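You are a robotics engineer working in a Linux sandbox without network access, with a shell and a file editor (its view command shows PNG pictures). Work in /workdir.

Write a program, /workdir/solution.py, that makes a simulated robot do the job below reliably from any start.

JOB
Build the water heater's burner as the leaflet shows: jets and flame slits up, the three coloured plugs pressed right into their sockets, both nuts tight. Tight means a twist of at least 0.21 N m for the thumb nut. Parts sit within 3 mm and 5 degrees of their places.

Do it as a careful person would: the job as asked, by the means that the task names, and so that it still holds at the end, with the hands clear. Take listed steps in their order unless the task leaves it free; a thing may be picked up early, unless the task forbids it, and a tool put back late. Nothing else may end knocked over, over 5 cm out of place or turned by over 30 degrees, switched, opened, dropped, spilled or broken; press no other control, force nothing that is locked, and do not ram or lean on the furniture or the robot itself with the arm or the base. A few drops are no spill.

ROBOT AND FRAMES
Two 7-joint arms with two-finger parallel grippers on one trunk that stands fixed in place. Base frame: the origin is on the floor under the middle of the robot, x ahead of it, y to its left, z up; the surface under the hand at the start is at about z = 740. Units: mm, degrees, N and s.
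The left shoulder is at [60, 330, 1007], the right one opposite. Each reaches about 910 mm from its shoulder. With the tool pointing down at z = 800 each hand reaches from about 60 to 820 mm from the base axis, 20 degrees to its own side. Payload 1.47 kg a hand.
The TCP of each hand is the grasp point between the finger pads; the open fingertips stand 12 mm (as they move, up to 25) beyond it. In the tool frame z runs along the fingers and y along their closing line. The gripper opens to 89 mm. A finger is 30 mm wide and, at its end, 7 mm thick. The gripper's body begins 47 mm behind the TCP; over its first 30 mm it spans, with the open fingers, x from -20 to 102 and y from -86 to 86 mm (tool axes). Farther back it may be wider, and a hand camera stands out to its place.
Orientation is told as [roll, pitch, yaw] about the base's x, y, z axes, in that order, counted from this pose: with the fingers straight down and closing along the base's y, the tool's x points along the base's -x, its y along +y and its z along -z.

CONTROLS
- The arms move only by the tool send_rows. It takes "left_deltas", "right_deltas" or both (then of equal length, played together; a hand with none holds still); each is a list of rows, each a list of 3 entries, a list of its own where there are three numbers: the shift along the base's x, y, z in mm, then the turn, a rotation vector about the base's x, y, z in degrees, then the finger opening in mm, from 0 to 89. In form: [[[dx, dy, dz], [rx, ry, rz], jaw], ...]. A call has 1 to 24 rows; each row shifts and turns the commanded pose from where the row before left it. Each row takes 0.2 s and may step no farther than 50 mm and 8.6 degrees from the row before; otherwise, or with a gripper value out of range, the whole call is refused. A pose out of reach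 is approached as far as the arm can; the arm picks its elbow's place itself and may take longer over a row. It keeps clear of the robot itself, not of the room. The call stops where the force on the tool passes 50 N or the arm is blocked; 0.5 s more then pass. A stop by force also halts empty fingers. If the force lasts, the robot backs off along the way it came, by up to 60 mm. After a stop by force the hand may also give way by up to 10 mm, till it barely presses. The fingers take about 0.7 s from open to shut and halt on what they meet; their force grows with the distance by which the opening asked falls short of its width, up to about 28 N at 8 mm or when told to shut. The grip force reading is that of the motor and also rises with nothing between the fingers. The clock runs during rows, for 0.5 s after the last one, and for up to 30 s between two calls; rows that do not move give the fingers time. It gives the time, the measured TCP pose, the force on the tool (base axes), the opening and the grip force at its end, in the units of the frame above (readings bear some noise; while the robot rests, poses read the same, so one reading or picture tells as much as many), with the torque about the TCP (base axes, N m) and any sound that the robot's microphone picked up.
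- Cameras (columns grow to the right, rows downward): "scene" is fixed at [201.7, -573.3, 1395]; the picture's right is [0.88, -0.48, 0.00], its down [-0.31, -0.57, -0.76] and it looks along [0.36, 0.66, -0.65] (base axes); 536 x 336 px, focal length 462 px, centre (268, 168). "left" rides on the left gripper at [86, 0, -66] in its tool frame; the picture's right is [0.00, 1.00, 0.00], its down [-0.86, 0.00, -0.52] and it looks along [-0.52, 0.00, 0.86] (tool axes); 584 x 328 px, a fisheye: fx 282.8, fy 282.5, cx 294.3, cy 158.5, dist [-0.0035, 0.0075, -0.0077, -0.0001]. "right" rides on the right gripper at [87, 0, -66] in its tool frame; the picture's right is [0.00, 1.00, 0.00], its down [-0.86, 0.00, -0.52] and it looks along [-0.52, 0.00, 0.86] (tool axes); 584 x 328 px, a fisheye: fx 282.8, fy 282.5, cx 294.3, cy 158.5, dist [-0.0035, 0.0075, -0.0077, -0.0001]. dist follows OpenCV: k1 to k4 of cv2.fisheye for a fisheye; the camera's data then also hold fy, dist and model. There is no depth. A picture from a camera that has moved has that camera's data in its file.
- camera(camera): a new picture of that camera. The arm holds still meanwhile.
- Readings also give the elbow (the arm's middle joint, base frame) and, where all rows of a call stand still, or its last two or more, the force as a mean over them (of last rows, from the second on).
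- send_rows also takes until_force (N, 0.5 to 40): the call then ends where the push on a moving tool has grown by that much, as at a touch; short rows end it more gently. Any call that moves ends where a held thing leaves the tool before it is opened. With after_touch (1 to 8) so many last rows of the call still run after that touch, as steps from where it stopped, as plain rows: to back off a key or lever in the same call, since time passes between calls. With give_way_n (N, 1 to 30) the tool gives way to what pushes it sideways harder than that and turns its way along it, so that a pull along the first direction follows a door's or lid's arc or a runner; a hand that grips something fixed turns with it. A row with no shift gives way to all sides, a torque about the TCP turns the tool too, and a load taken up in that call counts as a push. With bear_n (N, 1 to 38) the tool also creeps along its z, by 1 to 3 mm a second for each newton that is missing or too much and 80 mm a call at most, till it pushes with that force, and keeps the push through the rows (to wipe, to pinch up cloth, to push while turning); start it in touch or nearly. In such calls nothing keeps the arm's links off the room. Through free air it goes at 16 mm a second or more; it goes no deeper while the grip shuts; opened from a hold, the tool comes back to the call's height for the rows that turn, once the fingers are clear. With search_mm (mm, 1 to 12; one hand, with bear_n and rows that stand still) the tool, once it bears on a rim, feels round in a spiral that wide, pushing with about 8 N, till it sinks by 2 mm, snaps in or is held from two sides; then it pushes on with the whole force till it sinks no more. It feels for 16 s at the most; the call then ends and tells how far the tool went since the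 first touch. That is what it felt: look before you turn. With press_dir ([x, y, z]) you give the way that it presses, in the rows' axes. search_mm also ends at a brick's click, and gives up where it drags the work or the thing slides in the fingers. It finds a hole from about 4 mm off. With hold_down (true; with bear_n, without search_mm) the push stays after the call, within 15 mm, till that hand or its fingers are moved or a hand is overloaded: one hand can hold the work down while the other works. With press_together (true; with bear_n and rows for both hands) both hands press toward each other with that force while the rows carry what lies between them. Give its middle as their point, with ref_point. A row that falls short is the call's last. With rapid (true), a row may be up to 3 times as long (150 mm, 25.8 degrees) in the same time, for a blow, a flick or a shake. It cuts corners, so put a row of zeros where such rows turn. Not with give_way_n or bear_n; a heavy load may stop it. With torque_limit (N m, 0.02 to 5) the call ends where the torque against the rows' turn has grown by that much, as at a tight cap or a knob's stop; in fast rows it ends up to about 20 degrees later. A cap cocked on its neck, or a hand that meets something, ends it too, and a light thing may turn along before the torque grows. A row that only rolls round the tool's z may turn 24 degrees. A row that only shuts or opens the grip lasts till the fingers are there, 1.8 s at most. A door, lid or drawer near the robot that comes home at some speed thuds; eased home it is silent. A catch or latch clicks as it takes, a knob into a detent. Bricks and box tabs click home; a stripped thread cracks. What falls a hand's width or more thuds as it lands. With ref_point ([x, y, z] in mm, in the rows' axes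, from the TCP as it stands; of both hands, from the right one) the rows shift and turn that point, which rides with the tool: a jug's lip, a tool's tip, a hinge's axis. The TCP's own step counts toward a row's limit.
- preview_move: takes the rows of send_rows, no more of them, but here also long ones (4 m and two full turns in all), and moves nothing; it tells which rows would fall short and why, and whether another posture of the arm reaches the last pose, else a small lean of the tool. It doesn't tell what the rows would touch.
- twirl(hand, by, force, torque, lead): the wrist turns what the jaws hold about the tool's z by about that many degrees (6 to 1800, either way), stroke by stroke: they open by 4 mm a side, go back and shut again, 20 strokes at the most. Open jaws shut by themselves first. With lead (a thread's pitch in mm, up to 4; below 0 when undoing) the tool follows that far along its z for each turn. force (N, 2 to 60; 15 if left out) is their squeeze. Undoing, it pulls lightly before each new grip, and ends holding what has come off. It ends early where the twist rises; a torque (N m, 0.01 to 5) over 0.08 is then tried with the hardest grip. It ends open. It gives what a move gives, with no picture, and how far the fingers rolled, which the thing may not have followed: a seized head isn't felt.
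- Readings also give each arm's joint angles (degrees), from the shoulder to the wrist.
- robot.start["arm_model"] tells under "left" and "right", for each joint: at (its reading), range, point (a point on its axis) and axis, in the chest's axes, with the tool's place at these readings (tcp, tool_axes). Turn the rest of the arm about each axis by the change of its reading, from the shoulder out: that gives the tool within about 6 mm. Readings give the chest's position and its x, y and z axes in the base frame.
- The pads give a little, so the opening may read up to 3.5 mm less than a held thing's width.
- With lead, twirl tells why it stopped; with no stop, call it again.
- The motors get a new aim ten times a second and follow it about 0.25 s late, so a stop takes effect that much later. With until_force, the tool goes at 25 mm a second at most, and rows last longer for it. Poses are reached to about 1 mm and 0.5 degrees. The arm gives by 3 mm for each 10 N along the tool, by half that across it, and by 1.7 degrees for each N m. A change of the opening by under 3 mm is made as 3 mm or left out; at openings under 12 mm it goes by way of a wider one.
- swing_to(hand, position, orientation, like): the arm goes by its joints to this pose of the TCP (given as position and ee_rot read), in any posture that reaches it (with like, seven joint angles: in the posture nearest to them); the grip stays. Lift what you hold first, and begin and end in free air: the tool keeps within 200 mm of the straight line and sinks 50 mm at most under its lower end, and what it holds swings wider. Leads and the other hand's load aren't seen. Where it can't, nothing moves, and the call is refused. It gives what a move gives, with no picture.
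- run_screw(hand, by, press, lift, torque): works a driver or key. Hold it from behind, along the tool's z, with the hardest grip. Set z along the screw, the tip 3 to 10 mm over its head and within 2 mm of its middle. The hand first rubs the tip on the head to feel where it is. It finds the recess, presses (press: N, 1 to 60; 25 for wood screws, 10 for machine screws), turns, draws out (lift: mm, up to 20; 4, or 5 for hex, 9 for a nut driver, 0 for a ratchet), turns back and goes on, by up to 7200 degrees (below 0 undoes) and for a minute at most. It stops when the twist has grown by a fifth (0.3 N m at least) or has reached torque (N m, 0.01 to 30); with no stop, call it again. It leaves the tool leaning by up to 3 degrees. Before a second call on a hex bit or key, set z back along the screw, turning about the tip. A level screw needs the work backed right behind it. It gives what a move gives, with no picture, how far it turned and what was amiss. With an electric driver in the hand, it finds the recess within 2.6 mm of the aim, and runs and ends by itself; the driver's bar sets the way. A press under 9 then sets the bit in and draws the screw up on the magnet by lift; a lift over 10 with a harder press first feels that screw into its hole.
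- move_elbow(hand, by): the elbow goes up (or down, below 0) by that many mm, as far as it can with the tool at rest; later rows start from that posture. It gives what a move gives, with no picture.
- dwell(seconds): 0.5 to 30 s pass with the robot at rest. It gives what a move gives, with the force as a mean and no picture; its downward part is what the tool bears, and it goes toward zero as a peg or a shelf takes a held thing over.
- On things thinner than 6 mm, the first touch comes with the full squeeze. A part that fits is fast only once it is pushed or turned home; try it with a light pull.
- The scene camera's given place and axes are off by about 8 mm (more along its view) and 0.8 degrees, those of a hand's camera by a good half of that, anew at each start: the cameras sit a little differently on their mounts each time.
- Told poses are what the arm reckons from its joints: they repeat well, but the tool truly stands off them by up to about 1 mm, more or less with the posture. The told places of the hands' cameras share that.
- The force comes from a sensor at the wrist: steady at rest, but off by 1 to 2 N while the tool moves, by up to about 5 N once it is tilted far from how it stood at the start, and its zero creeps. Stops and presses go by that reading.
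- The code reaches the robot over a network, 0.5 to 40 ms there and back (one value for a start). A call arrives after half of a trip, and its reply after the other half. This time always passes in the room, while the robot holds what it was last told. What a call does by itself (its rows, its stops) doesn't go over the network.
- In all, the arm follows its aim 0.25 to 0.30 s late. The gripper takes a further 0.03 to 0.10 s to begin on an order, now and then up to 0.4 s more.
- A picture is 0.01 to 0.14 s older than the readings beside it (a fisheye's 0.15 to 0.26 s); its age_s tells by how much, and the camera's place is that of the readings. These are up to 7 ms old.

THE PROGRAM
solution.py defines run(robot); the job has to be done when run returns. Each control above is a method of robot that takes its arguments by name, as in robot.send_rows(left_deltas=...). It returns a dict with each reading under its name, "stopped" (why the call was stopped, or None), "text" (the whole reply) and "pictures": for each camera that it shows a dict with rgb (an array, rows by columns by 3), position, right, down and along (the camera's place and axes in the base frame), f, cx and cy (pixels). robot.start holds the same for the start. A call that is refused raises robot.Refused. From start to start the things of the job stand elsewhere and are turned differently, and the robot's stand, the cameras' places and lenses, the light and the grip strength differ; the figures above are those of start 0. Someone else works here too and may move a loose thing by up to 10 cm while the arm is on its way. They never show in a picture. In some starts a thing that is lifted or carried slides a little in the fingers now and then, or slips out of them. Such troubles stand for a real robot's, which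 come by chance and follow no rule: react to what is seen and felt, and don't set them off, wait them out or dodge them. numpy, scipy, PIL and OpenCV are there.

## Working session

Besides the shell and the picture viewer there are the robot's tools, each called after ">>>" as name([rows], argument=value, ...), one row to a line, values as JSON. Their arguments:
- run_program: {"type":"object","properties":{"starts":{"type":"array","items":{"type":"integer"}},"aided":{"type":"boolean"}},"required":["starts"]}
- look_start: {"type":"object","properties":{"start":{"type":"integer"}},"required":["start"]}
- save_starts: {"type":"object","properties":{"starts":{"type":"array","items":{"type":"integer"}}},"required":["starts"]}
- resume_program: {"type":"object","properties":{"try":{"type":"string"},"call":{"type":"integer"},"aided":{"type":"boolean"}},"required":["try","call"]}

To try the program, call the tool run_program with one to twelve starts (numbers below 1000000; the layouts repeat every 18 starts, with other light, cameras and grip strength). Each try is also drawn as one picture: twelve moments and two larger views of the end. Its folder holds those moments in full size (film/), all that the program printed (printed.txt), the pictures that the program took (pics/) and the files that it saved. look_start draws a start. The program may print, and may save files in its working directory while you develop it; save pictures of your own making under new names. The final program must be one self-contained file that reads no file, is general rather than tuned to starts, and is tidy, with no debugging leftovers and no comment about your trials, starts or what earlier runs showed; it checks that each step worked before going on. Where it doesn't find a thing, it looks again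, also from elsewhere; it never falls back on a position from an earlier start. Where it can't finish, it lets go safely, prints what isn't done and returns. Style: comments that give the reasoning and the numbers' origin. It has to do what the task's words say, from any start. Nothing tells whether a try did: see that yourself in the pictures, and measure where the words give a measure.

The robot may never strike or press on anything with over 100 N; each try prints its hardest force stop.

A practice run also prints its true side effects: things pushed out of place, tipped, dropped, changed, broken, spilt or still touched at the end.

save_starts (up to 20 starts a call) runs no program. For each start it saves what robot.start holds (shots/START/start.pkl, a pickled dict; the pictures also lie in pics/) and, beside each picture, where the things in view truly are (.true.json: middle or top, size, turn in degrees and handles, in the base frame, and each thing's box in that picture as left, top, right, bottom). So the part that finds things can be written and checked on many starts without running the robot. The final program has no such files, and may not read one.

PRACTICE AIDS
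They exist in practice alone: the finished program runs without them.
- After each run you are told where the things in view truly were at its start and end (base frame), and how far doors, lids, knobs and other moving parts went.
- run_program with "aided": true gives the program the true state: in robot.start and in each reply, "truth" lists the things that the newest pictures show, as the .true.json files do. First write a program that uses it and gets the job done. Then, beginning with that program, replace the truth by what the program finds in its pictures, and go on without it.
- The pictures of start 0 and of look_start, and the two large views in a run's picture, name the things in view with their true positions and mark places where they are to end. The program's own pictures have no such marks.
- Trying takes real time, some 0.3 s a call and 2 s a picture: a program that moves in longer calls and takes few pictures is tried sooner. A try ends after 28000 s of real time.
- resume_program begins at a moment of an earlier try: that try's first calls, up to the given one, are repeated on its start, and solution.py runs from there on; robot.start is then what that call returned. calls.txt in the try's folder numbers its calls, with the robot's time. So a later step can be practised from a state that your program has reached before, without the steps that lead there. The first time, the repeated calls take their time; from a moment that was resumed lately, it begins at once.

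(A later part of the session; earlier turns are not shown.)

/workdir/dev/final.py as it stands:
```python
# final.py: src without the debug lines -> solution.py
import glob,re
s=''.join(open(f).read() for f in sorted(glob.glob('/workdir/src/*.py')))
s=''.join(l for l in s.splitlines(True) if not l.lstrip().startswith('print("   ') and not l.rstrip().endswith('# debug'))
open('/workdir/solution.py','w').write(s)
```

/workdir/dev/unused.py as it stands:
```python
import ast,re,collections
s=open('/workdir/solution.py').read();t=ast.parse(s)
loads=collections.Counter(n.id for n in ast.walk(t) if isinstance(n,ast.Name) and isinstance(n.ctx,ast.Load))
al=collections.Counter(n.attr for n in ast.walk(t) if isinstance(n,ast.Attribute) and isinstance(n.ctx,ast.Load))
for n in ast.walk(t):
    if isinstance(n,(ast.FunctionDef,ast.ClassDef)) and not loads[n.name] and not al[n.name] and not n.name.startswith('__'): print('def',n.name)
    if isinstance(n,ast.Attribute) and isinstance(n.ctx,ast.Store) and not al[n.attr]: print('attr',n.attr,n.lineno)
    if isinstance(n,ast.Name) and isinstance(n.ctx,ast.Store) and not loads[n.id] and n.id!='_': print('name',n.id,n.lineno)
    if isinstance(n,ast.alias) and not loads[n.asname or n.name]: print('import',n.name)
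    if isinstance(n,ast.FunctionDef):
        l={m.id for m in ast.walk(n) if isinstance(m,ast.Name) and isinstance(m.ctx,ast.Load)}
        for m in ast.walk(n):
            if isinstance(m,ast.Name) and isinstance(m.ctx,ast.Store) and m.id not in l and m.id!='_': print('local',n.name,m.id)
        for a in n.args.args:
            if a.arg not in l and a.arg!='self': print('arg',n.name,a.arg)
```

```bash
cd /workdir; n=$(grep -n "did not close" runs/050_start3022/trace.txt | head -1| cut -d: -f1); sed -n "$((n-100)),$((n-58))p" runs/050_start3022/trace.txt | cut -c1-200; grep -v "^  #" runs/050_start3022/trace.txt | sed -n '/did not close/,$p' | grep -v "^  tru\|^      " | cut -c1-170 | head -90
```

```text
  #259 r send_ n4 d[-0.1 -0.  50. ] j22.8 {} -> p[480.    4.5 866.9] F[-0.3 -0.1  0.4] T[0.0, -0.02, -0.01] w22.8 
   
blue plug
   plan R 15.0 0 True 50 v168
  #260 r send_ n24 d[ -15.3 -169.    27. ] j38.0 {} -> p[ 464.2 -163.8  894. ] F[-0.4 -0.2  0.4] T[0.03, -0.02, 0.01] w37.6  q[ 37  14   2 115 -37  78  64]
  #261 r send_ n16 d[  -9.6 -110.9  -30.1] j38.0 {} -> p[ 454.6 -273.4  863.9] F[-0.1 -0.4  0.7] T[0.09, 0.0, -0.01] w37.6  q[ 37  17  -8 120 -37  79 144]
  #262 r send_ n1 d[0. 0. 0.] j38.0 {} -> p[ 454.1 -273.2  864. ] F[-0.3 -0.5  0.6] T[0.09, -0.01, 0.01] w37.6 
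  #264 r send_ n3 d[-54.2   4.2 -45.1] j38.0 {} -> p[ 399.8 -269.1  818.1] F[-0.3 -0.4  0.3] T[0.05, -0.02, 0.0] w37.6 
  #265 r send_ n1 d[0. 0. 0.] j38.0 {} -> p[ 399.9 -269.1  818.4] F[-0.3 -0.2  0.3] T[0.03, -0.02, 0.01] w37.6 
  fit fitted blue v[263, 266] match 0.16 moved [-2.5 -0.5 -0. ] rot [ 2.1 -0.  -0. ] at [ 407.2 -291.9  747.5]
  fit fitted blue v[263, 266] match 0.11 moved [1.2 0.  0. ] rot [-1.2  0.   0. ] at [ 411.3 -287.5  747.5]
  fit fitted blue v[263, 266] match 0.12 moved [ 1.2 -1.  -0. ] rot [-0.2  0.   0. ] at [ 410.5 -296.5  747.5]
  fit fitted blue v[263, 266] match 0.24 moved [-0.8 -0.3  0. ] rot [ 0.3  0.  -0. ] at [ 404.9 -291.4  747.5]
  fit fitted blue v[263, 266] match 0.19 moved [ 0.3 -0.9 -0. ] rot [-1.6  0.   0. ] at [ 406.4 -288.   747.5]
  fit fitted blue v[263, 266] match 0.17 moved [-0.7 -0.4 -0. ] rot [ 0.4  0.  -0. ] at [ 404.6 -295.5  747.5]
  fit fitted blue v[263, 266] match 0.30 moved [-0.4 -0.1 -0.1] rot [-1.4 -0.   0. ] at [ 401.3 -290.8  747.4]
  fit fitted blue v[263, 266] match 0.22 moved [-0.2 -1.  -0.1] rot [-2.2  0.   0. ] at [ 401.9 -287.7  747.4]
  fit fitted blue v[263, 266] match 0.29 moved [-0.1  3.7 -0.2] rot [-1.4  0.   0. ] at [ 401.2 -290.9  747.3]
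  fit fitted blue v[263, 266] match 0.58 moved [-0.2 -0.1  0. ] rot [ 0.1  0.  -0. ] at [ 397.6 -290.4  747.5]
  fit fitted blue v[263, 266] match 0.58 moved [-0.6 -4.1  0. ] rot [ 0.1 -0.  -0. ] at [ 397.6 -290.4  747.5]
  fit fitted blue v[263, 266] match 0.58 moved [ 0.3  3.8 -0. ] rot [ 0.  0. -0.] at [ 397.6 -290.4  747.5]
  fit fitted blue v[263, 266] match 0.29 moved [-0.2 -0.2  0. ] rot [-1.4 -0.   0. ] at [ 393.6 -290.   747.5]
  fit fitted blue v[263, 266] match 0.20 moved [-0.7 -3.2  0.1] rot [-1.7 -0.   0. ] at [ 393.5 -289.1  747.6]
  fit fitted blue v[263, 266] match 0.29 moved [0.5 3.7 0. ] rot [-2.  0.  0.] at [ 393.8 -290.1  747.5]
  fit fitted blue v[263, 266] match 0.22 moved [-0.9 -0.1  0.1] rot [ 1.4  0.  -0. ] at [ 388.8 -289.5  747.6]
  fit fitted blue v[263, 266] match 0.20 moved [-1.2 -1.1 -0. ] rot [ 1.5 -0.  -0. ] at [ 389.  -286.5  747.5]
  fit fitted blue v[263, 266] match 0.19 moved [-0.9  2.4  0. ] rot [ 1.3 -0.  -0. ] at [ 388.5 -291.   747.5]
  fit fitted blue v[263, 266] match 0.25 moved [ 2.  -0.7  0. ] rot [-3.2  0.   0. ] at [ 387.8 -289.7  747.5]
  fit fitted blue v[263, 266] match 0.20 moved [ 1.8 -0.2 -0. ] rot [-2.5  0.   0. ] at [ 388.  -285.2  747.5]
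  fit fitted blue v[263, 266] match 0.19 moved [ 2.3 -0.4 -0. ] rot [-3.1 -0.   0. ] at [ 387.7 -293.4  747.5]
   pick [-0.2 -0.1  0. ] 0.1 0.38 v266
  #267 r send_ n1 d[ -0.1  -0.1 -19.5] j38.0 {} -> p[ 400.  -269.4  799.7] F[-0.2 -0.5  0.3] T[0.05, 0.0, 0.0] w37.6 
  #268 r send_ n11 d[ -0.2   0.2 -30.8] j38.0 {'until_force': 5} -> p[ 400.2 -269.   768.5] F[-0.1 -0.1  0.3] T[0.01, 0.0, -0.01] w37.6 
  #269 r send_ n3 d[0. 0. 0.] j0.0 {} -> p[ 400.2 -269.1  768.4] F[-0.2 -0.2  0.3] T[0.02, -0.01, 0.01] w14.8 
  #270 r send_ n11 d[ 0.1 -0.  50. ] j0.0 {'until_force': 6.0} -> p[ 400.  -268.9  817.7] F[ 0.  -0.1  0.4] T[0.04, 0.01, -0.02] w14.8 
  #271 r send_ n1 d[0. 0. 0.] j0.0 {} -> p[ 400.2 -268.9  817.9] F[ 0.  -0.4  0.5] T[0.07, 0.01, -0.02] w14.8 
  tru pilot nozzle in tool [-11.4   0.4  18.9] size [15.0, 15.0, 60.0]
  #273 r send_ n3 d[0. 0. 0.] j0.0 {} -> p[ 400.2 -268.9  817.8] F[-0.2 -0.2  0.4] T[0.05, -0.02, 0.0] w14.8 
   held [-0.5  0.5 -0.4] 0.41 v272
  #274 r send_ n24 d[ 39.6 123.7  63.1] j0.0 {} -> p[ 440.  -144.9  880.4] F[-0.7 -0.4  0.1] T[0.05, -0.07, 0.05] w14.8  q[ 37   6   5 128 -40  65  32]
  #275 r send_ n20 d[ 34.3 107.3  27.3] j0.0 {} -> p[473.  -37.4 906.7] F[-0.2 -0.1  0.2] T[0.0, 0.01, -0.02] w14.8  q[ 36   8  12 123 -54  54 -64]
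  #276 r send_ n1 d[0. 0. 0.] j0.0 {} -> p[473.1 -37.2 906.7] F[-0.2  0.   0. ] T[-0.03, -0.01, -0.03] w14.8 
  tru pilot nozzle in tool [-11.   -0.3  19.4] size [15.0, 15.0, 60.0]
blue plug: the fingers did not close on the part
   survey 2 [-0.8 -0.3] 0.47 v381
   stock [] v381
   seek [530.5 -62.7 800.4] [529.2 -63.9 800.8] 56 0.07 v394
   seek [525.1 -43.2 811.7] [533.4 -50.2 804.6] 108 0.09 v409
   seek [ 567.  -107.5  800.1] [ 558.2 -107.8  783.9] 46 0.03 v424
   seek [571.  -33.5 788.3] [562.1 -26.9 775.1] 73 0.03 v439
blue plug: the part is not to be seen
   survey 2 [-0.1 -0.4] 0.46 v497
   stock [] v497
   seek [526.9 -55.7 804.3] [534.7 -63.5 805.9] 44 0.11 v510
   seek [547.  -67.3 752.9] [550.3 -67.5 762.4] 125 0.05 v525
   seek [514.6 -52.  820.6] [510.3 -53.5 821.2] 52 0.04 v540
   seek [552.8 -17.8 766.3] [554.4 -10.6 768.6] 99 0.03 v555
blue plug: the part is not to be seen
   out manifold L 18 0 15 v555
  fit fitted manifold v[563, 566] match 0.13 moved [0.1 0.2 0.4] rot [0.  0.  0.2] at [559.3 -48.7 743.6]
  fit fitted manifold v[563, 566] match 0.12 moved [ 0.4 -0.3  0. ] rot [0.  0.  0.7] at [559.6 -53.3 743.2]
  fit fitted manifold v[563, 566] match 0.13 moved [0.3 0.3 0.2] rot [0.  0.  0.4] at [559.4 -44.6 743.4]
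  fit fitted manifold v[563, 566] match 0.16 moved [0.1 0.2 0.5] rot [ 0.   0.  -0.1] at [563.3 -48.7 743.7]
  fit fitted manifold v[563, 566] match 0.14 moved [-0.1  1.9 -0.4] rot [ 0.   0.  -0.4] at [563.1 -51.  742.8]
  fit fitted manifold v[563, 566] match 0.15 moved [ 0.7  0.4 -0. ] rot [0.  0.  0.2] at [563.9 -44.5 743.2]
  fit fitted manifold v[563, 566] match 0.22 moved [1.1 0.2 0.2] rot [0.  0.  0.5] at [568.3 -48.6 743.4]
  fit fitted manifold v[563, 566] match 0.22 moved [0.9 4.1 0.5] rot [0.  0.  0.4] at [568.1 -48.7 743.7]
  fit fitted manifold v[563, 566] match 0.23 moved [ 0.2  0.4 -0.2] rot [ 0.   0.  -0.3] at [567.4 -44.5 743. ]
  fit fitted manifold v[563, 566] match 0.62 moved [0.4 0.3 0. ] rot [ 0.  0. -0.] at [571.6 -48.5 743.2]
  fit fitted manifold v[563, 566] match 0.62 moved [0.4 4.3 0.1] rot [ 0.  0. -0.] at [571.6 -48.6 743.3]
  fit fitted manifold v[563, 566] match 0.55 moved [ 0.4  0.5 -0.6] rot [ 0.  0. -0.] at [571.5 -44.3 742.6]
  fit fitted manifold v[563, 566] match 0.59 moved [-3.5  0.3 -0.2] rot [ 0.  0. -0.] at [571.7 -48.5 743. ]
  fit fitted manifold v[563, 566] match 0.54 moved [-3.5  4.2  0.1] rot [ 0.   0.  -0.1] at [571.7 -48.6 743.3]
  fit fitted manifold v[563, 566] match 0.45 moved [-3.2  0.5 -0.8] rot [ 0.   0.  -0.2] at [571.9 -44.3 742.4]
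  fit fitted manifold v[563, 566] match 0.20 moved [-1.4  0.3  0.2] rot [ 0.   0.  -0.5] at [577.7 -48.5 743.4]
  fit fitted manifold v[563, 566] match 0.16 moved [-0.8  1.7 -0.6] rot [ 0.  0. -0.] at [578.4 -51.  742.6]
  fit fitted manifold v[563, 566] match 0.18 moved [-1.5  0.2  0.2] rot [0.  0.  0.2] at [577.7 -44.6 743.4]
  fit fitted manifold v[563, 566] match 0.15 moved [0.1 0.3 0.2] rot [0.  0.  0.1] at [583.3 -48.4 743.4]
  fit fitted manifold v[563, 566] match 0.13 moved [ 0.  -0.1 -0.1] rot [ 0.   0.  -0.1] at [583.2 -52.8 743.1]
  fit fitted manifold v[563, 566] match 0.15 moved [-0.1  0.2 -0. ] rot [ 0.   0.  -0.1] at [583.  -44.6 743.2]
  fit fitted manifold v[563, 566] match 0.62 moved [0. 0. 0.] rot [ 0.  0. -0.] at [571.6 -48.5 743.2]
   pick [0.4 0.3 0. ] 0.0 0.47 v566
jet manifold: the fingers met something on their way down
   survey 2 [0.3 0.7] 0.46 v624
   stock [] v624
   seek [570.4 -48.8 758.1] [571.2 -48.1 757.3] 0 0.51 v637
   out manifold R 18 0 15 v637
  fit fitted manifold v[643, 646] match 0.16 moved [-0.5 -0.1  0.3] rot [-0.  -0.  -0.2] at [582.6 -48.  744.5]
  fit fitted manifold v[643, 646] match 0.15 moved [-0.6 -0.5  0.1] rot [-0.  -0.  -0.2] at [582.5 -44.4 744.3]
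  fit fitted manifold v[643, 646] match 0.17 moved [-0.5 -0.7 -0. ] rot [-0.  -0.  -0.2] at [582.6 -52.7 744.2]
  fit fitted manifold v[643, 646] match 0.22 moved [-1.4  0.1  0.3] rot [-0.  -0.  -0.1] at [577.7 -47.9 744.5]
  fit fitted manifold v[643, 646] match 0.20 moved [-1.4 -3.2  0.1] rot [-0.  -0.  -0.2] at [577.7 -47.1 744.3]
  fit fitted manifold v[643, 646] match 0.19 moved [-1.3 -0.7  0.1] rot [0.  0.  0.4] at [577.8 -52.7 744.3]
  fit fitted manifold v[643, 646] match 0.29 moved [-0.4  0.  -0.1] rot [-0.  -0.  -0.3] at [574.7 -48.  744.2]
  fit fitted manifold v[643, 646] match 0.29 moved [-0.7 -3.8  0.3] rot [0.  0.  0.3] at [574.4 -47.8 744.6]
  fit fitted manifold v[643, 646] match 0.27 moved [-0.4 -0.8 -0.2] rot [-0.  -0.  -0.4] at [574.8 -52.8 744. ]
  fit fitted manifold v[643, 646] match 0.64 moved [-0.4  0.1  0.2] rot [-0.  -0.  -0.1] at [570.7 -48.  744.5]
  fit fitted manifold v[643, 646] match 0.64 moved [-0.3 -3.9  0.2] rot [-0.  -0.  -0.1] at [570.7 -48.  744.5]
  fit fitted manifold v[643, 646] match 0.56 moved [-0.4 -0.7  0.1] rot [-0.  -0.  -0.1] at [570.7 -52.7 744.4]
  fit fitted manifold v[643, 646] match 0.41 moved [ 3.2  0.  -0.3] rot [-0.  -0.  -0.9] at [570.2 -48.  743.9]
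  fit fitted manifold v[643, 646] match 0.40 moved [ 3.2 -3.9 -0.3] rot [-0.  -0.  -0.9] at [570.2 -48.  743.9]
  fit fitted manifold v[643, 646] match 0.57 moved [ 3.5 -0.8 -0.6] rot [-0.  -0.  -0.3] at [570.6 -52.9 743.6]
  fit fitted manifold v[643, 646] match 0.18 moved [ 1.8  0.  -0.4] rot [0.  0.  0.2] at [564.8 -48.1 743.9]
  fit fitted manifold v[643, 646] match 0.18 moved [ 1.8 -3.8  0.3] rot [0. 0. 0.] at [564.8 -47.9 744.5]
  fit fitted manifold v[643, 646] match 0.19 moved [ 2.  -0.6 -0.1] rot [-0.  -0.  -0.3] at [565.1 -52.7 744.1]
  fit fitted manifold v[643, 646] match 0.19 moved [ 0.9  0.  -0. ] rot [-0.  -0.  -0.1] at [560.  -48.1 744.2]
  fit fitted manifold v[643, 646] match 0.17 moved [ 0.8 -1.7 -0.3] rot [-0.  -0.  -0.1] at [559.9 -45.8 744. ]
  fit fitted manifold v[643, 646] match 0.18 moved [ 0.8 -0.7 -0.1] rot [-0.  -0.  -0.1] at [559.9 -52.8 744.2]
  fit fitted manifold v[643, 646] match 0.64 moved [ 0.  -0.   0.2] rot [-0. -0. -0.] at [570.7 -48.  744.5]
   pick [-0.4  0.1  0. ] 0.1 0.5 v646
   held [-0.4  0.3 -1.2] 0.39 v652
   held [-0.8  0.5 -1.3] 0.35 v656
   survey 2 [-0.6 -0.2] 0.45 v717
   stock [('manifold', [390, -60, 740])] v717
   seek [546.6 -93.3 751.4] [546.6 -94.  751.4] 90 0.45 v730
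   seek [403.4   8.3 769.8] [403.    4.3 767.1] 108 0.03 v746
   seek [403.1 -17.3 775.2] [404.7  -8.1 769.6] 89 0.03 v760
   seek [ 400.7 -117.3  777.3] [ 403.3 -115.6  774. ] 73 0.02 v775
   out blue L 9.2 0 7 v775
  fit fitted blue v[781, 784] match 0.16 moved [ 0.  -0.1 -0.5] rot [-3.8  0.1  0. ] at [ 553.  -112.5  751. ]
  fit fitted blue v[781, 784] match 0.15 moved [-1.1 -0.1 -0.4] rot [-2.8  0.1  0. ] at [ 553.2 -108.7  751. ]
  fit fitted blue v[781, 784] match 0.14 moved [-0.5  0.1  0.1] rot [ 1. -0. -0.] at [ 551.1 -116.1  751.5]
  fit fitted blue v[781, 784] match 0.17 moved [-0.5 -0.2 -0. ] rot [ 0.5 -0.  -0. ] at [ 548.7 -111.3  751.4]
  fit fitted blue v[781, 784] match 0.17 moved [-1.6  0.4  0.2] rot [ 3.1 -0.1 -0. ] at [ 548.9 -107.   751.6]
  fit fitted blue v[781, 784] match 0.16 moved [-0.3  0.1 -0.1] rot [ 0. -0. -0.] at [ 547.5 -114.8  751.3]
  fit fitted blue v[781, 784] match 0.30 moved [-0.6 -0.9  0.5] rot [-0.5  0.   0. ] at [ 544.7 -110.7  751.9]
  fit fitted blue v[781, 784] match 0.22 moved [-0.6 -1.   0.3] rot [-0.8  0.   0. ] at [ 546.  -107.1  751.7]
  fit fitted blue v[781, 784] match 0.22 moved [0.3 1.4 0.2] rot [-0.5  0.   0. ] at [ 544.4 -112.2  751.6]
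  fit fitted blue v[781, 784] match 0.48 moved [ 0.5 -1.   0.1] rot [-0.1  0.   0. ] at [ 542.1 -109.5  751.5]
  fit fitted blue v[781, 784] match 0.34 moved [ 0.1 -1.7  0.1] rot [ 0. -0. -0.] at [ 543.  -106.4  751.5]
  fit fitted blue v[781, 784] match 0.44 moved [1.5 2.6 0.3] rot [ 0.1 -0.  -0. ] at [ 541.8 -109.7  751.7]
  fit fitted blue v[781, 784] match 0.28 moved [-0.3 -1.  -0. ] rot [-1.6  0.1  0. ] at [ 537.4 -108.2  751.4]
  fit fitted blue v[781, 784] match 0.22 moved [-0.4 -0.9 -0. ] rot [-1.5  0.   0. ] at [ 538.7 -104.4  751.4]
```

```bash
cd /workdir; cat dev/t_snap.py; cat dev/lg.py; cat dev/state.py; cat dev/raw.py
```

```text
import glob,re,sys,numpy as np
rows=[]
for f in sorted(sum([glob.glob(f'/workdir/runs/{a}*/trace.txt') for a in sys.argv[1:]],[])):
    L=open(f).read().split('\n');step='';on=False
    for i,l in enumerate(L):
        if re.match(r'(white|blue|red) plug$',l): step=l
        if re.match(r'(bar|jet|clamp|thumb) ',l) and ':' not in l: step=''
        m=re.search(r'j(\S+) .*p\[ *(\S+) +(\S+) +(\S+?) *\] F\[ *(\S+) +(\S+) +(\S+?) *\].*?\] w([-\d.]+)',l)
        if m: p=np.array([float(x) for x in m.groups()[1:4]]);F=float(m[7]);j=float(m[1])
        if l.startswith('   touch') and step:
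            h=float(re.findall(r'(?<![v\d.])-?\d+\.\d',l)[-1]);home=p-[0,0,h];on=True;log=[];h0=h
        elif on and m:
            log.append((round(p[2]-home[2],1),round(np.hypot(*(p-home)[:2]),1),F,j,float(m[8])))
        if on and 'snap' in l and step:
            rows.append((f.split('/')[-2],step,h0,log));on=False
z=np.array([r[3][-1][0] for r in rows if r[3]]);print(len(rows),'height at snap',np.percentile(z,[0,1,5,25,50,75,95,100]))
zz=np.array([min([x[0] for x in r[3][:-1]],default=r[2]) for r in rows if r[3]]);print('lowest before the snap call',np.percentile(zz,[0,1,5,25,50,75,95,100]))
print('aside',np.percentile([max(x[1] for x in r[3]) for r in rows if r[3]],[50,95,99,100]))
print('force',np.percentile([max(x[2] for x in r[3]) for r in rows if r[3]],[50,95,99,100]))
for r in rows:
    if r[3] and (min(x[0] for x in r[3])<-4.5 or any(x[3]>0 for x in r[3]) or max(x[2] for x in r[3])>22): print(r[:3],' '.join(f"{x[0]}/{int(x[2])}"+(f"[{x[4]}]" if x[3] else '') for x in r[3][:40]))
exec(open('/workdir/dev/sv.py').read());exec(src('a','b','c','d','e','f','g','h'))
NEEDED={FRAMES:1,**PARTS};SH={k.name:k.shape for k in NEEDED}
def runlog(name):
    f=sorted(glob.glob(f'/workdir/runs/{name}/log.pkl') or glob.glob(f'/workdir/runs/{name}*/log.pkl'))[-1];L=pickle.load(open(f,'rb'));V={};C={}
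    for l in L:
        if l['arm'] not in C: C[l['arm']]=Camera();C[l['arm']].__dict__.update(l['camera'])
        p=dict(zip(("right","down","along","position"),l['told'][:3].T),f=l['focal'][0],fy=l['focal'][1],cx=l['centre'][0],cy=l['centre'][1],dist=l['dist'],rgb=cv2.imdecode(l['rgb'],1))
        v=View(p,C[l['arm']],l['tool'],l['w']);v.fits=l['fits'];v.truth=l['truth'];v.arm=l['arm'];v.n=l['n'];V[l['n']]=v
    return V
def pic(v,sc=2,crop=None,fits=True):
    it=[(SH[n],p) for who,n,p0,p,m in v.fits if n and fits]
    im=draw(v,it,sc,crop);cv2.putText(im,str(v.n),(5,20),0,.6,(255,0,255),2);return im
if __name__=='__main__' and len(sys.argv)>2 and sys.argv[0].endswith('lg.py'):
    V=runlog(sys.argv[1]);ids=[int(i) for i in sys.argv[2:]];n=len(ids)
    show([pic(V[i],3 if n==1 else 2 if n<5 else 1,(92,0,492,328) if 1<n<5 else None) for i in ids],1 if n==1 else 2 if n<5 else 3,gamma=1)
exec(open('/workdir/dev/lg.py').read().split("if __name__")[0])
import re
def state(run,n_end,nbuilt):
    V=runlog(run);far=[V[n] for n in sorted(V) if n<=n_end][-18:]
    F=[p for n in sorted(V) if n<=n_end for who,nm,p0,p,m in V[n].fits if nm=='frame'][-1];F=shift(*F[:2,3],TABLE)@turn(2,heading(F[:,0]))
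    known=find_leaflets(far)+[Thing(FRAME,F,FRAMES)]+[Thing(s.kind.shape,F@s.places[0],s.kind) for s in STEPS[:nbuilt]]
    return V,far,F,known
# Views of a run without a log, with the calibration of another run of the same start
exec(open('/workdir/dev/lg.py').read().split("if __name__")[0])
import os
def rawlog(run,like):
    W=runlog(like);ref={v.arm:v for v in W.values()};run='/workdir/runs/'+run
    calls=[int(l.split()[0]) for l in open(run+'/calls.txt') if l.split()[3]=='camera']
    pics=sorted((p for p in glob.glob(run+'/pics/*.png') if not os.path.basename(p).startswith('000')),key=lambda p:int(os.path.basename(p).split('_')[0]))
    V={}
    for n,p in zip(calls,pics):
        arm=p.split('_')[-1][:-4];j=json.load(open(p[:-4]+'.json'));j['rgb']=cv2.imread(p)[:,:,::-1].copy();r=ref[arm]
        told=np.eye(4);told[:3]=np.array([j[k] for k in ("right","down","along","position")]).T
        v=View(j,r.camera,told@inv(r.told)@r.tool,88.7);v.arm=arm;v.n=n;v.fits=[];V[n]=v
    return V
```

```bash
cd /workdir; python3 dev/final.py; python3 dev/unused.py; python3 -c "import solution"; awk 'length>120' solution.py; grep -n "print(" solution.py; grep -n "open(\|pickle\|truth\|debug" solution.py; wc -l solution.py; cp solution.py /tmp/final_051.py; rm -rf /tmp/src_051; cp -r src /tmp/src_051; diff /tmp/final_043.py solution.py
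```

```text
def run
name STEP 315
563:    def footprint(self):
568:        a, b = self.footprint(), other.footprint()
800:        rim = ((thing.footprint()[:, 0] - MAPPED[0]) / GRID).round().astype(np.int32)[:, ::-1].copy()
1937:                print(f"{step.name}: {mishap}")
1959:        print(f"Stopped: {mishap}.")
1963:        print(f"The hands are not clear: {mishap}.")
1964:    print("Not done: " + ", ".join(step.name for step in job.to_do()) if job.to_do() else "The burner is built.")
1964 solution.py
482a483
> LONG = (MANIFOLDS, BARS, STRAPS)
551a553
>         self.trail = []  # where it was lost, and where it has been thought to lie since
599a602,614
> def slid_along(kind, pose, views):
>     """Where on its own line a long part shows its colour rather than the table's, within 100 mm of a pose."""
>     (colour, points), = kind.paint.items()
>     half = round(kind.shape.corners[:, 0].max())
>     line = apply(pose, box(range(-half - 100, half + 101), (-4, 4), points[:1, 2])).reshape(-1, 2, 3)
>     votes = 0
>     for view in views:
>         pixels = view.project(line)
>         tint = view.tint(sample(view.rgb, pixels))
>         votes = votes + np.sum(view.covers(pixels) * (likeness(tint, colour) - likeness(tint, "table")), 1)
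>     return pose @ shift(np.argmax(np.convolve(votes, np.ones(2 * half + 1), "valid")) - 100)
> 
> 
601a617,622
> 
>     def fitted(pose):
>         seen, match = fit(thing.shape, pose, views, (3, 3, 0.7, 0, 0, 4), others=others, widths=(4, 2, 1.3, 1))
>         # Bare metal mirrors its surroundings, so colour only has a say. The height is better known than seen.
>         return shift(z=(pose - seen)[2, 3]) @ seen, match * (1 + colour_match(thing.kind, seen, views)) / 2
> 
605,611c626,630
<     fits = []
<     for pose, x, y in itertools.product([thing.pose, *tipped], range(-12, 13, 4), (0, -4, 4)):
<         seen, match = fit(thing.shape, shift(*apply(across, [x, y, 0])) @ pose, views, (3, 3, 0.7, 0, 0, 4),
<                           others=others, widths=(4, 2, 1.3, 1))
<         # Bare metal mirrors its surroundings, so colour only has a say. The height is better known than seen.
<         fits.append((shift(z=(pose - seen)[2, 3]) @ seen, match * (1 + colour_match(thing.kind, seen, views)) / 2))
<     return best_of(fits)
---
>     best = best_of(fitted(shift(*apply(across, [x, y, 0])) @ pose)
>                    for pose, x, y in itertools.product([thing.pose, *tipped], range(-12, 13, 4), (0, -4, 4)))
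>     if thing.kind in LONG:  # moved along its length, its edges would still match nearly as well
>         return best_of([best, fitted(slid_along(thing.kind, best[0], views))])
>     return best
696a716,721
> def near_edge(views):
>     """The x at which the table begins."""
>     share = plan_view(views, TABLE, ["table"], TOP)[..., 2].mean(1)
>     return TOP[0, 0] + CELL * np.argmax(share > share.max() / 2)
> 
> 
700c725,726
<     area = np.clip(lost[:2] + [[-220], [220]], *TOP)
---
>     top = np.maximum(TOP, [near_edge(views) + 20, -np.inf])  # the table's edge itself looks like a part's
>     area = np.clip(lost[:2] + [[-220], [220]], *top)
704c730
<                                       area if raised else TOP, 12)
---
>                                       area if raised else top, 12)
939,941c965,967
<     def press(self, newtons):
<         """Pushes straight down with a force, and gives way to what pushes sideways. With no force it
<         takes a push back, so that the arm does not spring when the fingers let go."""
---
>     def press(self, newtons, lowest=TABLE):
>         """Pushes straight down with a force, but not on past a height, and gives way to what pushes sideways.
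>         With no force it takes a push back, so that the arm does not spring when the fingers let go."""
944c970
<             if norm(excess) < 3:
---
>             if norm(excess) < 3 or self.tool[2, 3] < lowest:
1554,1557c1580,1585
<         best, belief = None, 0.0
<         for pose in likely_falls(kind, views, known, part.middle, guesses):
<             point = apply(pose, kind.shape.middle)
<             arm, near = self.arms[1 if point[1] > 0 else -1], beside(pose, known)
---
>         part.trail = part.trail or [part.middle]
>         lost, *in_vain = part.trail
>         finds = []
>         for guess in likely_falls(kind, views, known, lost, guesses):
>             point = apply(guess, kind.shape.middle)
>             arm, near = self.arms[1 if point[1] > 0 else -1], beside(guess, known)
1559,1561c1587,1596
<             seen = jolted(kind, pose, [unexplained(view, near) for view in close + nearest(views, pose, 2)], near)
<             best, belief = best_of([(best, belief), seen])
<             if belief > 0.45:  # a part in the open gets 0.4 to 0.7, one among others 0.3, and a look-alike less
---
>             close = [unexplained(view, near) for view in close + nearest(views, guess, 2)]
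>             pose, belief = jolted(kind, guess, close, near)
>             # A part in the open gets 0.4 to 0.7, one among others 0.3, and a look-alike less. Most often
>             # it lies right below where it was lost, and less often where it has been tried for in vain.
>             point = apply(pose, kind.shape.middle)
>             odds = belief * np.interp(norm((point - lost)[:2]), (30, 100), (1.4, 1))
>             odds *= 0.6 ** sum(norm(point - old) < 20 for old in in_vain)
>             if max(belief, odds) > 0.25:
>                 finds.append((pose, odds))
>             if belief > 0.45:
1564,1565c1599,1601
<         if belief > 0.25:
<             part.pose = settled(kind, best, part.pose)
---
>         if finds:
>             part.pose = settled(kind, best_of(finds)[0], part.pose)
>             part.trail.append(part.middle)
1621c1657
<         if match < 0.2:
---
>         if match < 0.2 or gap(pose, thing.pose)[0] > 25:  # farther off, the grasp has to be planned anew
1637c1673,1674
<         self.load, arm.held, arm.taken, thing.handled = thing, held, held, True
---
>         self.load, arm.held, arm.taken = thing, held, held
>         thing.handled, thing.trail = True, []
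1692,1693c1729,1732
<         """Pushes a plug harder and harder till it snaps; push fits take up to 30 N. A plug that jams or
<         slides in the fingers stands straight again once it is let go, and is then gripped anew."""
---
>         """Pushes a plug harder and harder till it snaps; push fits take up to 30 N. One that is cocked slides in
>         the fingers instead, and would be levered out if the hand went on past `home`. Let go, it stands
>         straight on its fit, 5 mm above home, and is gripped anew."""
>         plug, grip = self.load, (shift(z=5) @ home, arm.held, arm.width)
1695,1696c1734,1735
<             for force in (14, 22, 30, 38):
<                 arm.press(force)
---
>             for force in (14, 22, 30):
>                 arm.press(force, home[2, 3] - 2)
1699,1702c1738,1739
<             arm.press(0)
<             arm.grip(arm.width + 8)
<             arm.go(shift(z=5) @ home)
<             arm.grip(0)
---
>             self.release(arm)
>             self.take(arm, plug, *grip)
1817c1854
<             if there and step.kind in (MANIFOLDS, BARS, STRAPS):
---
>             if there and step.kind in LONG:
```

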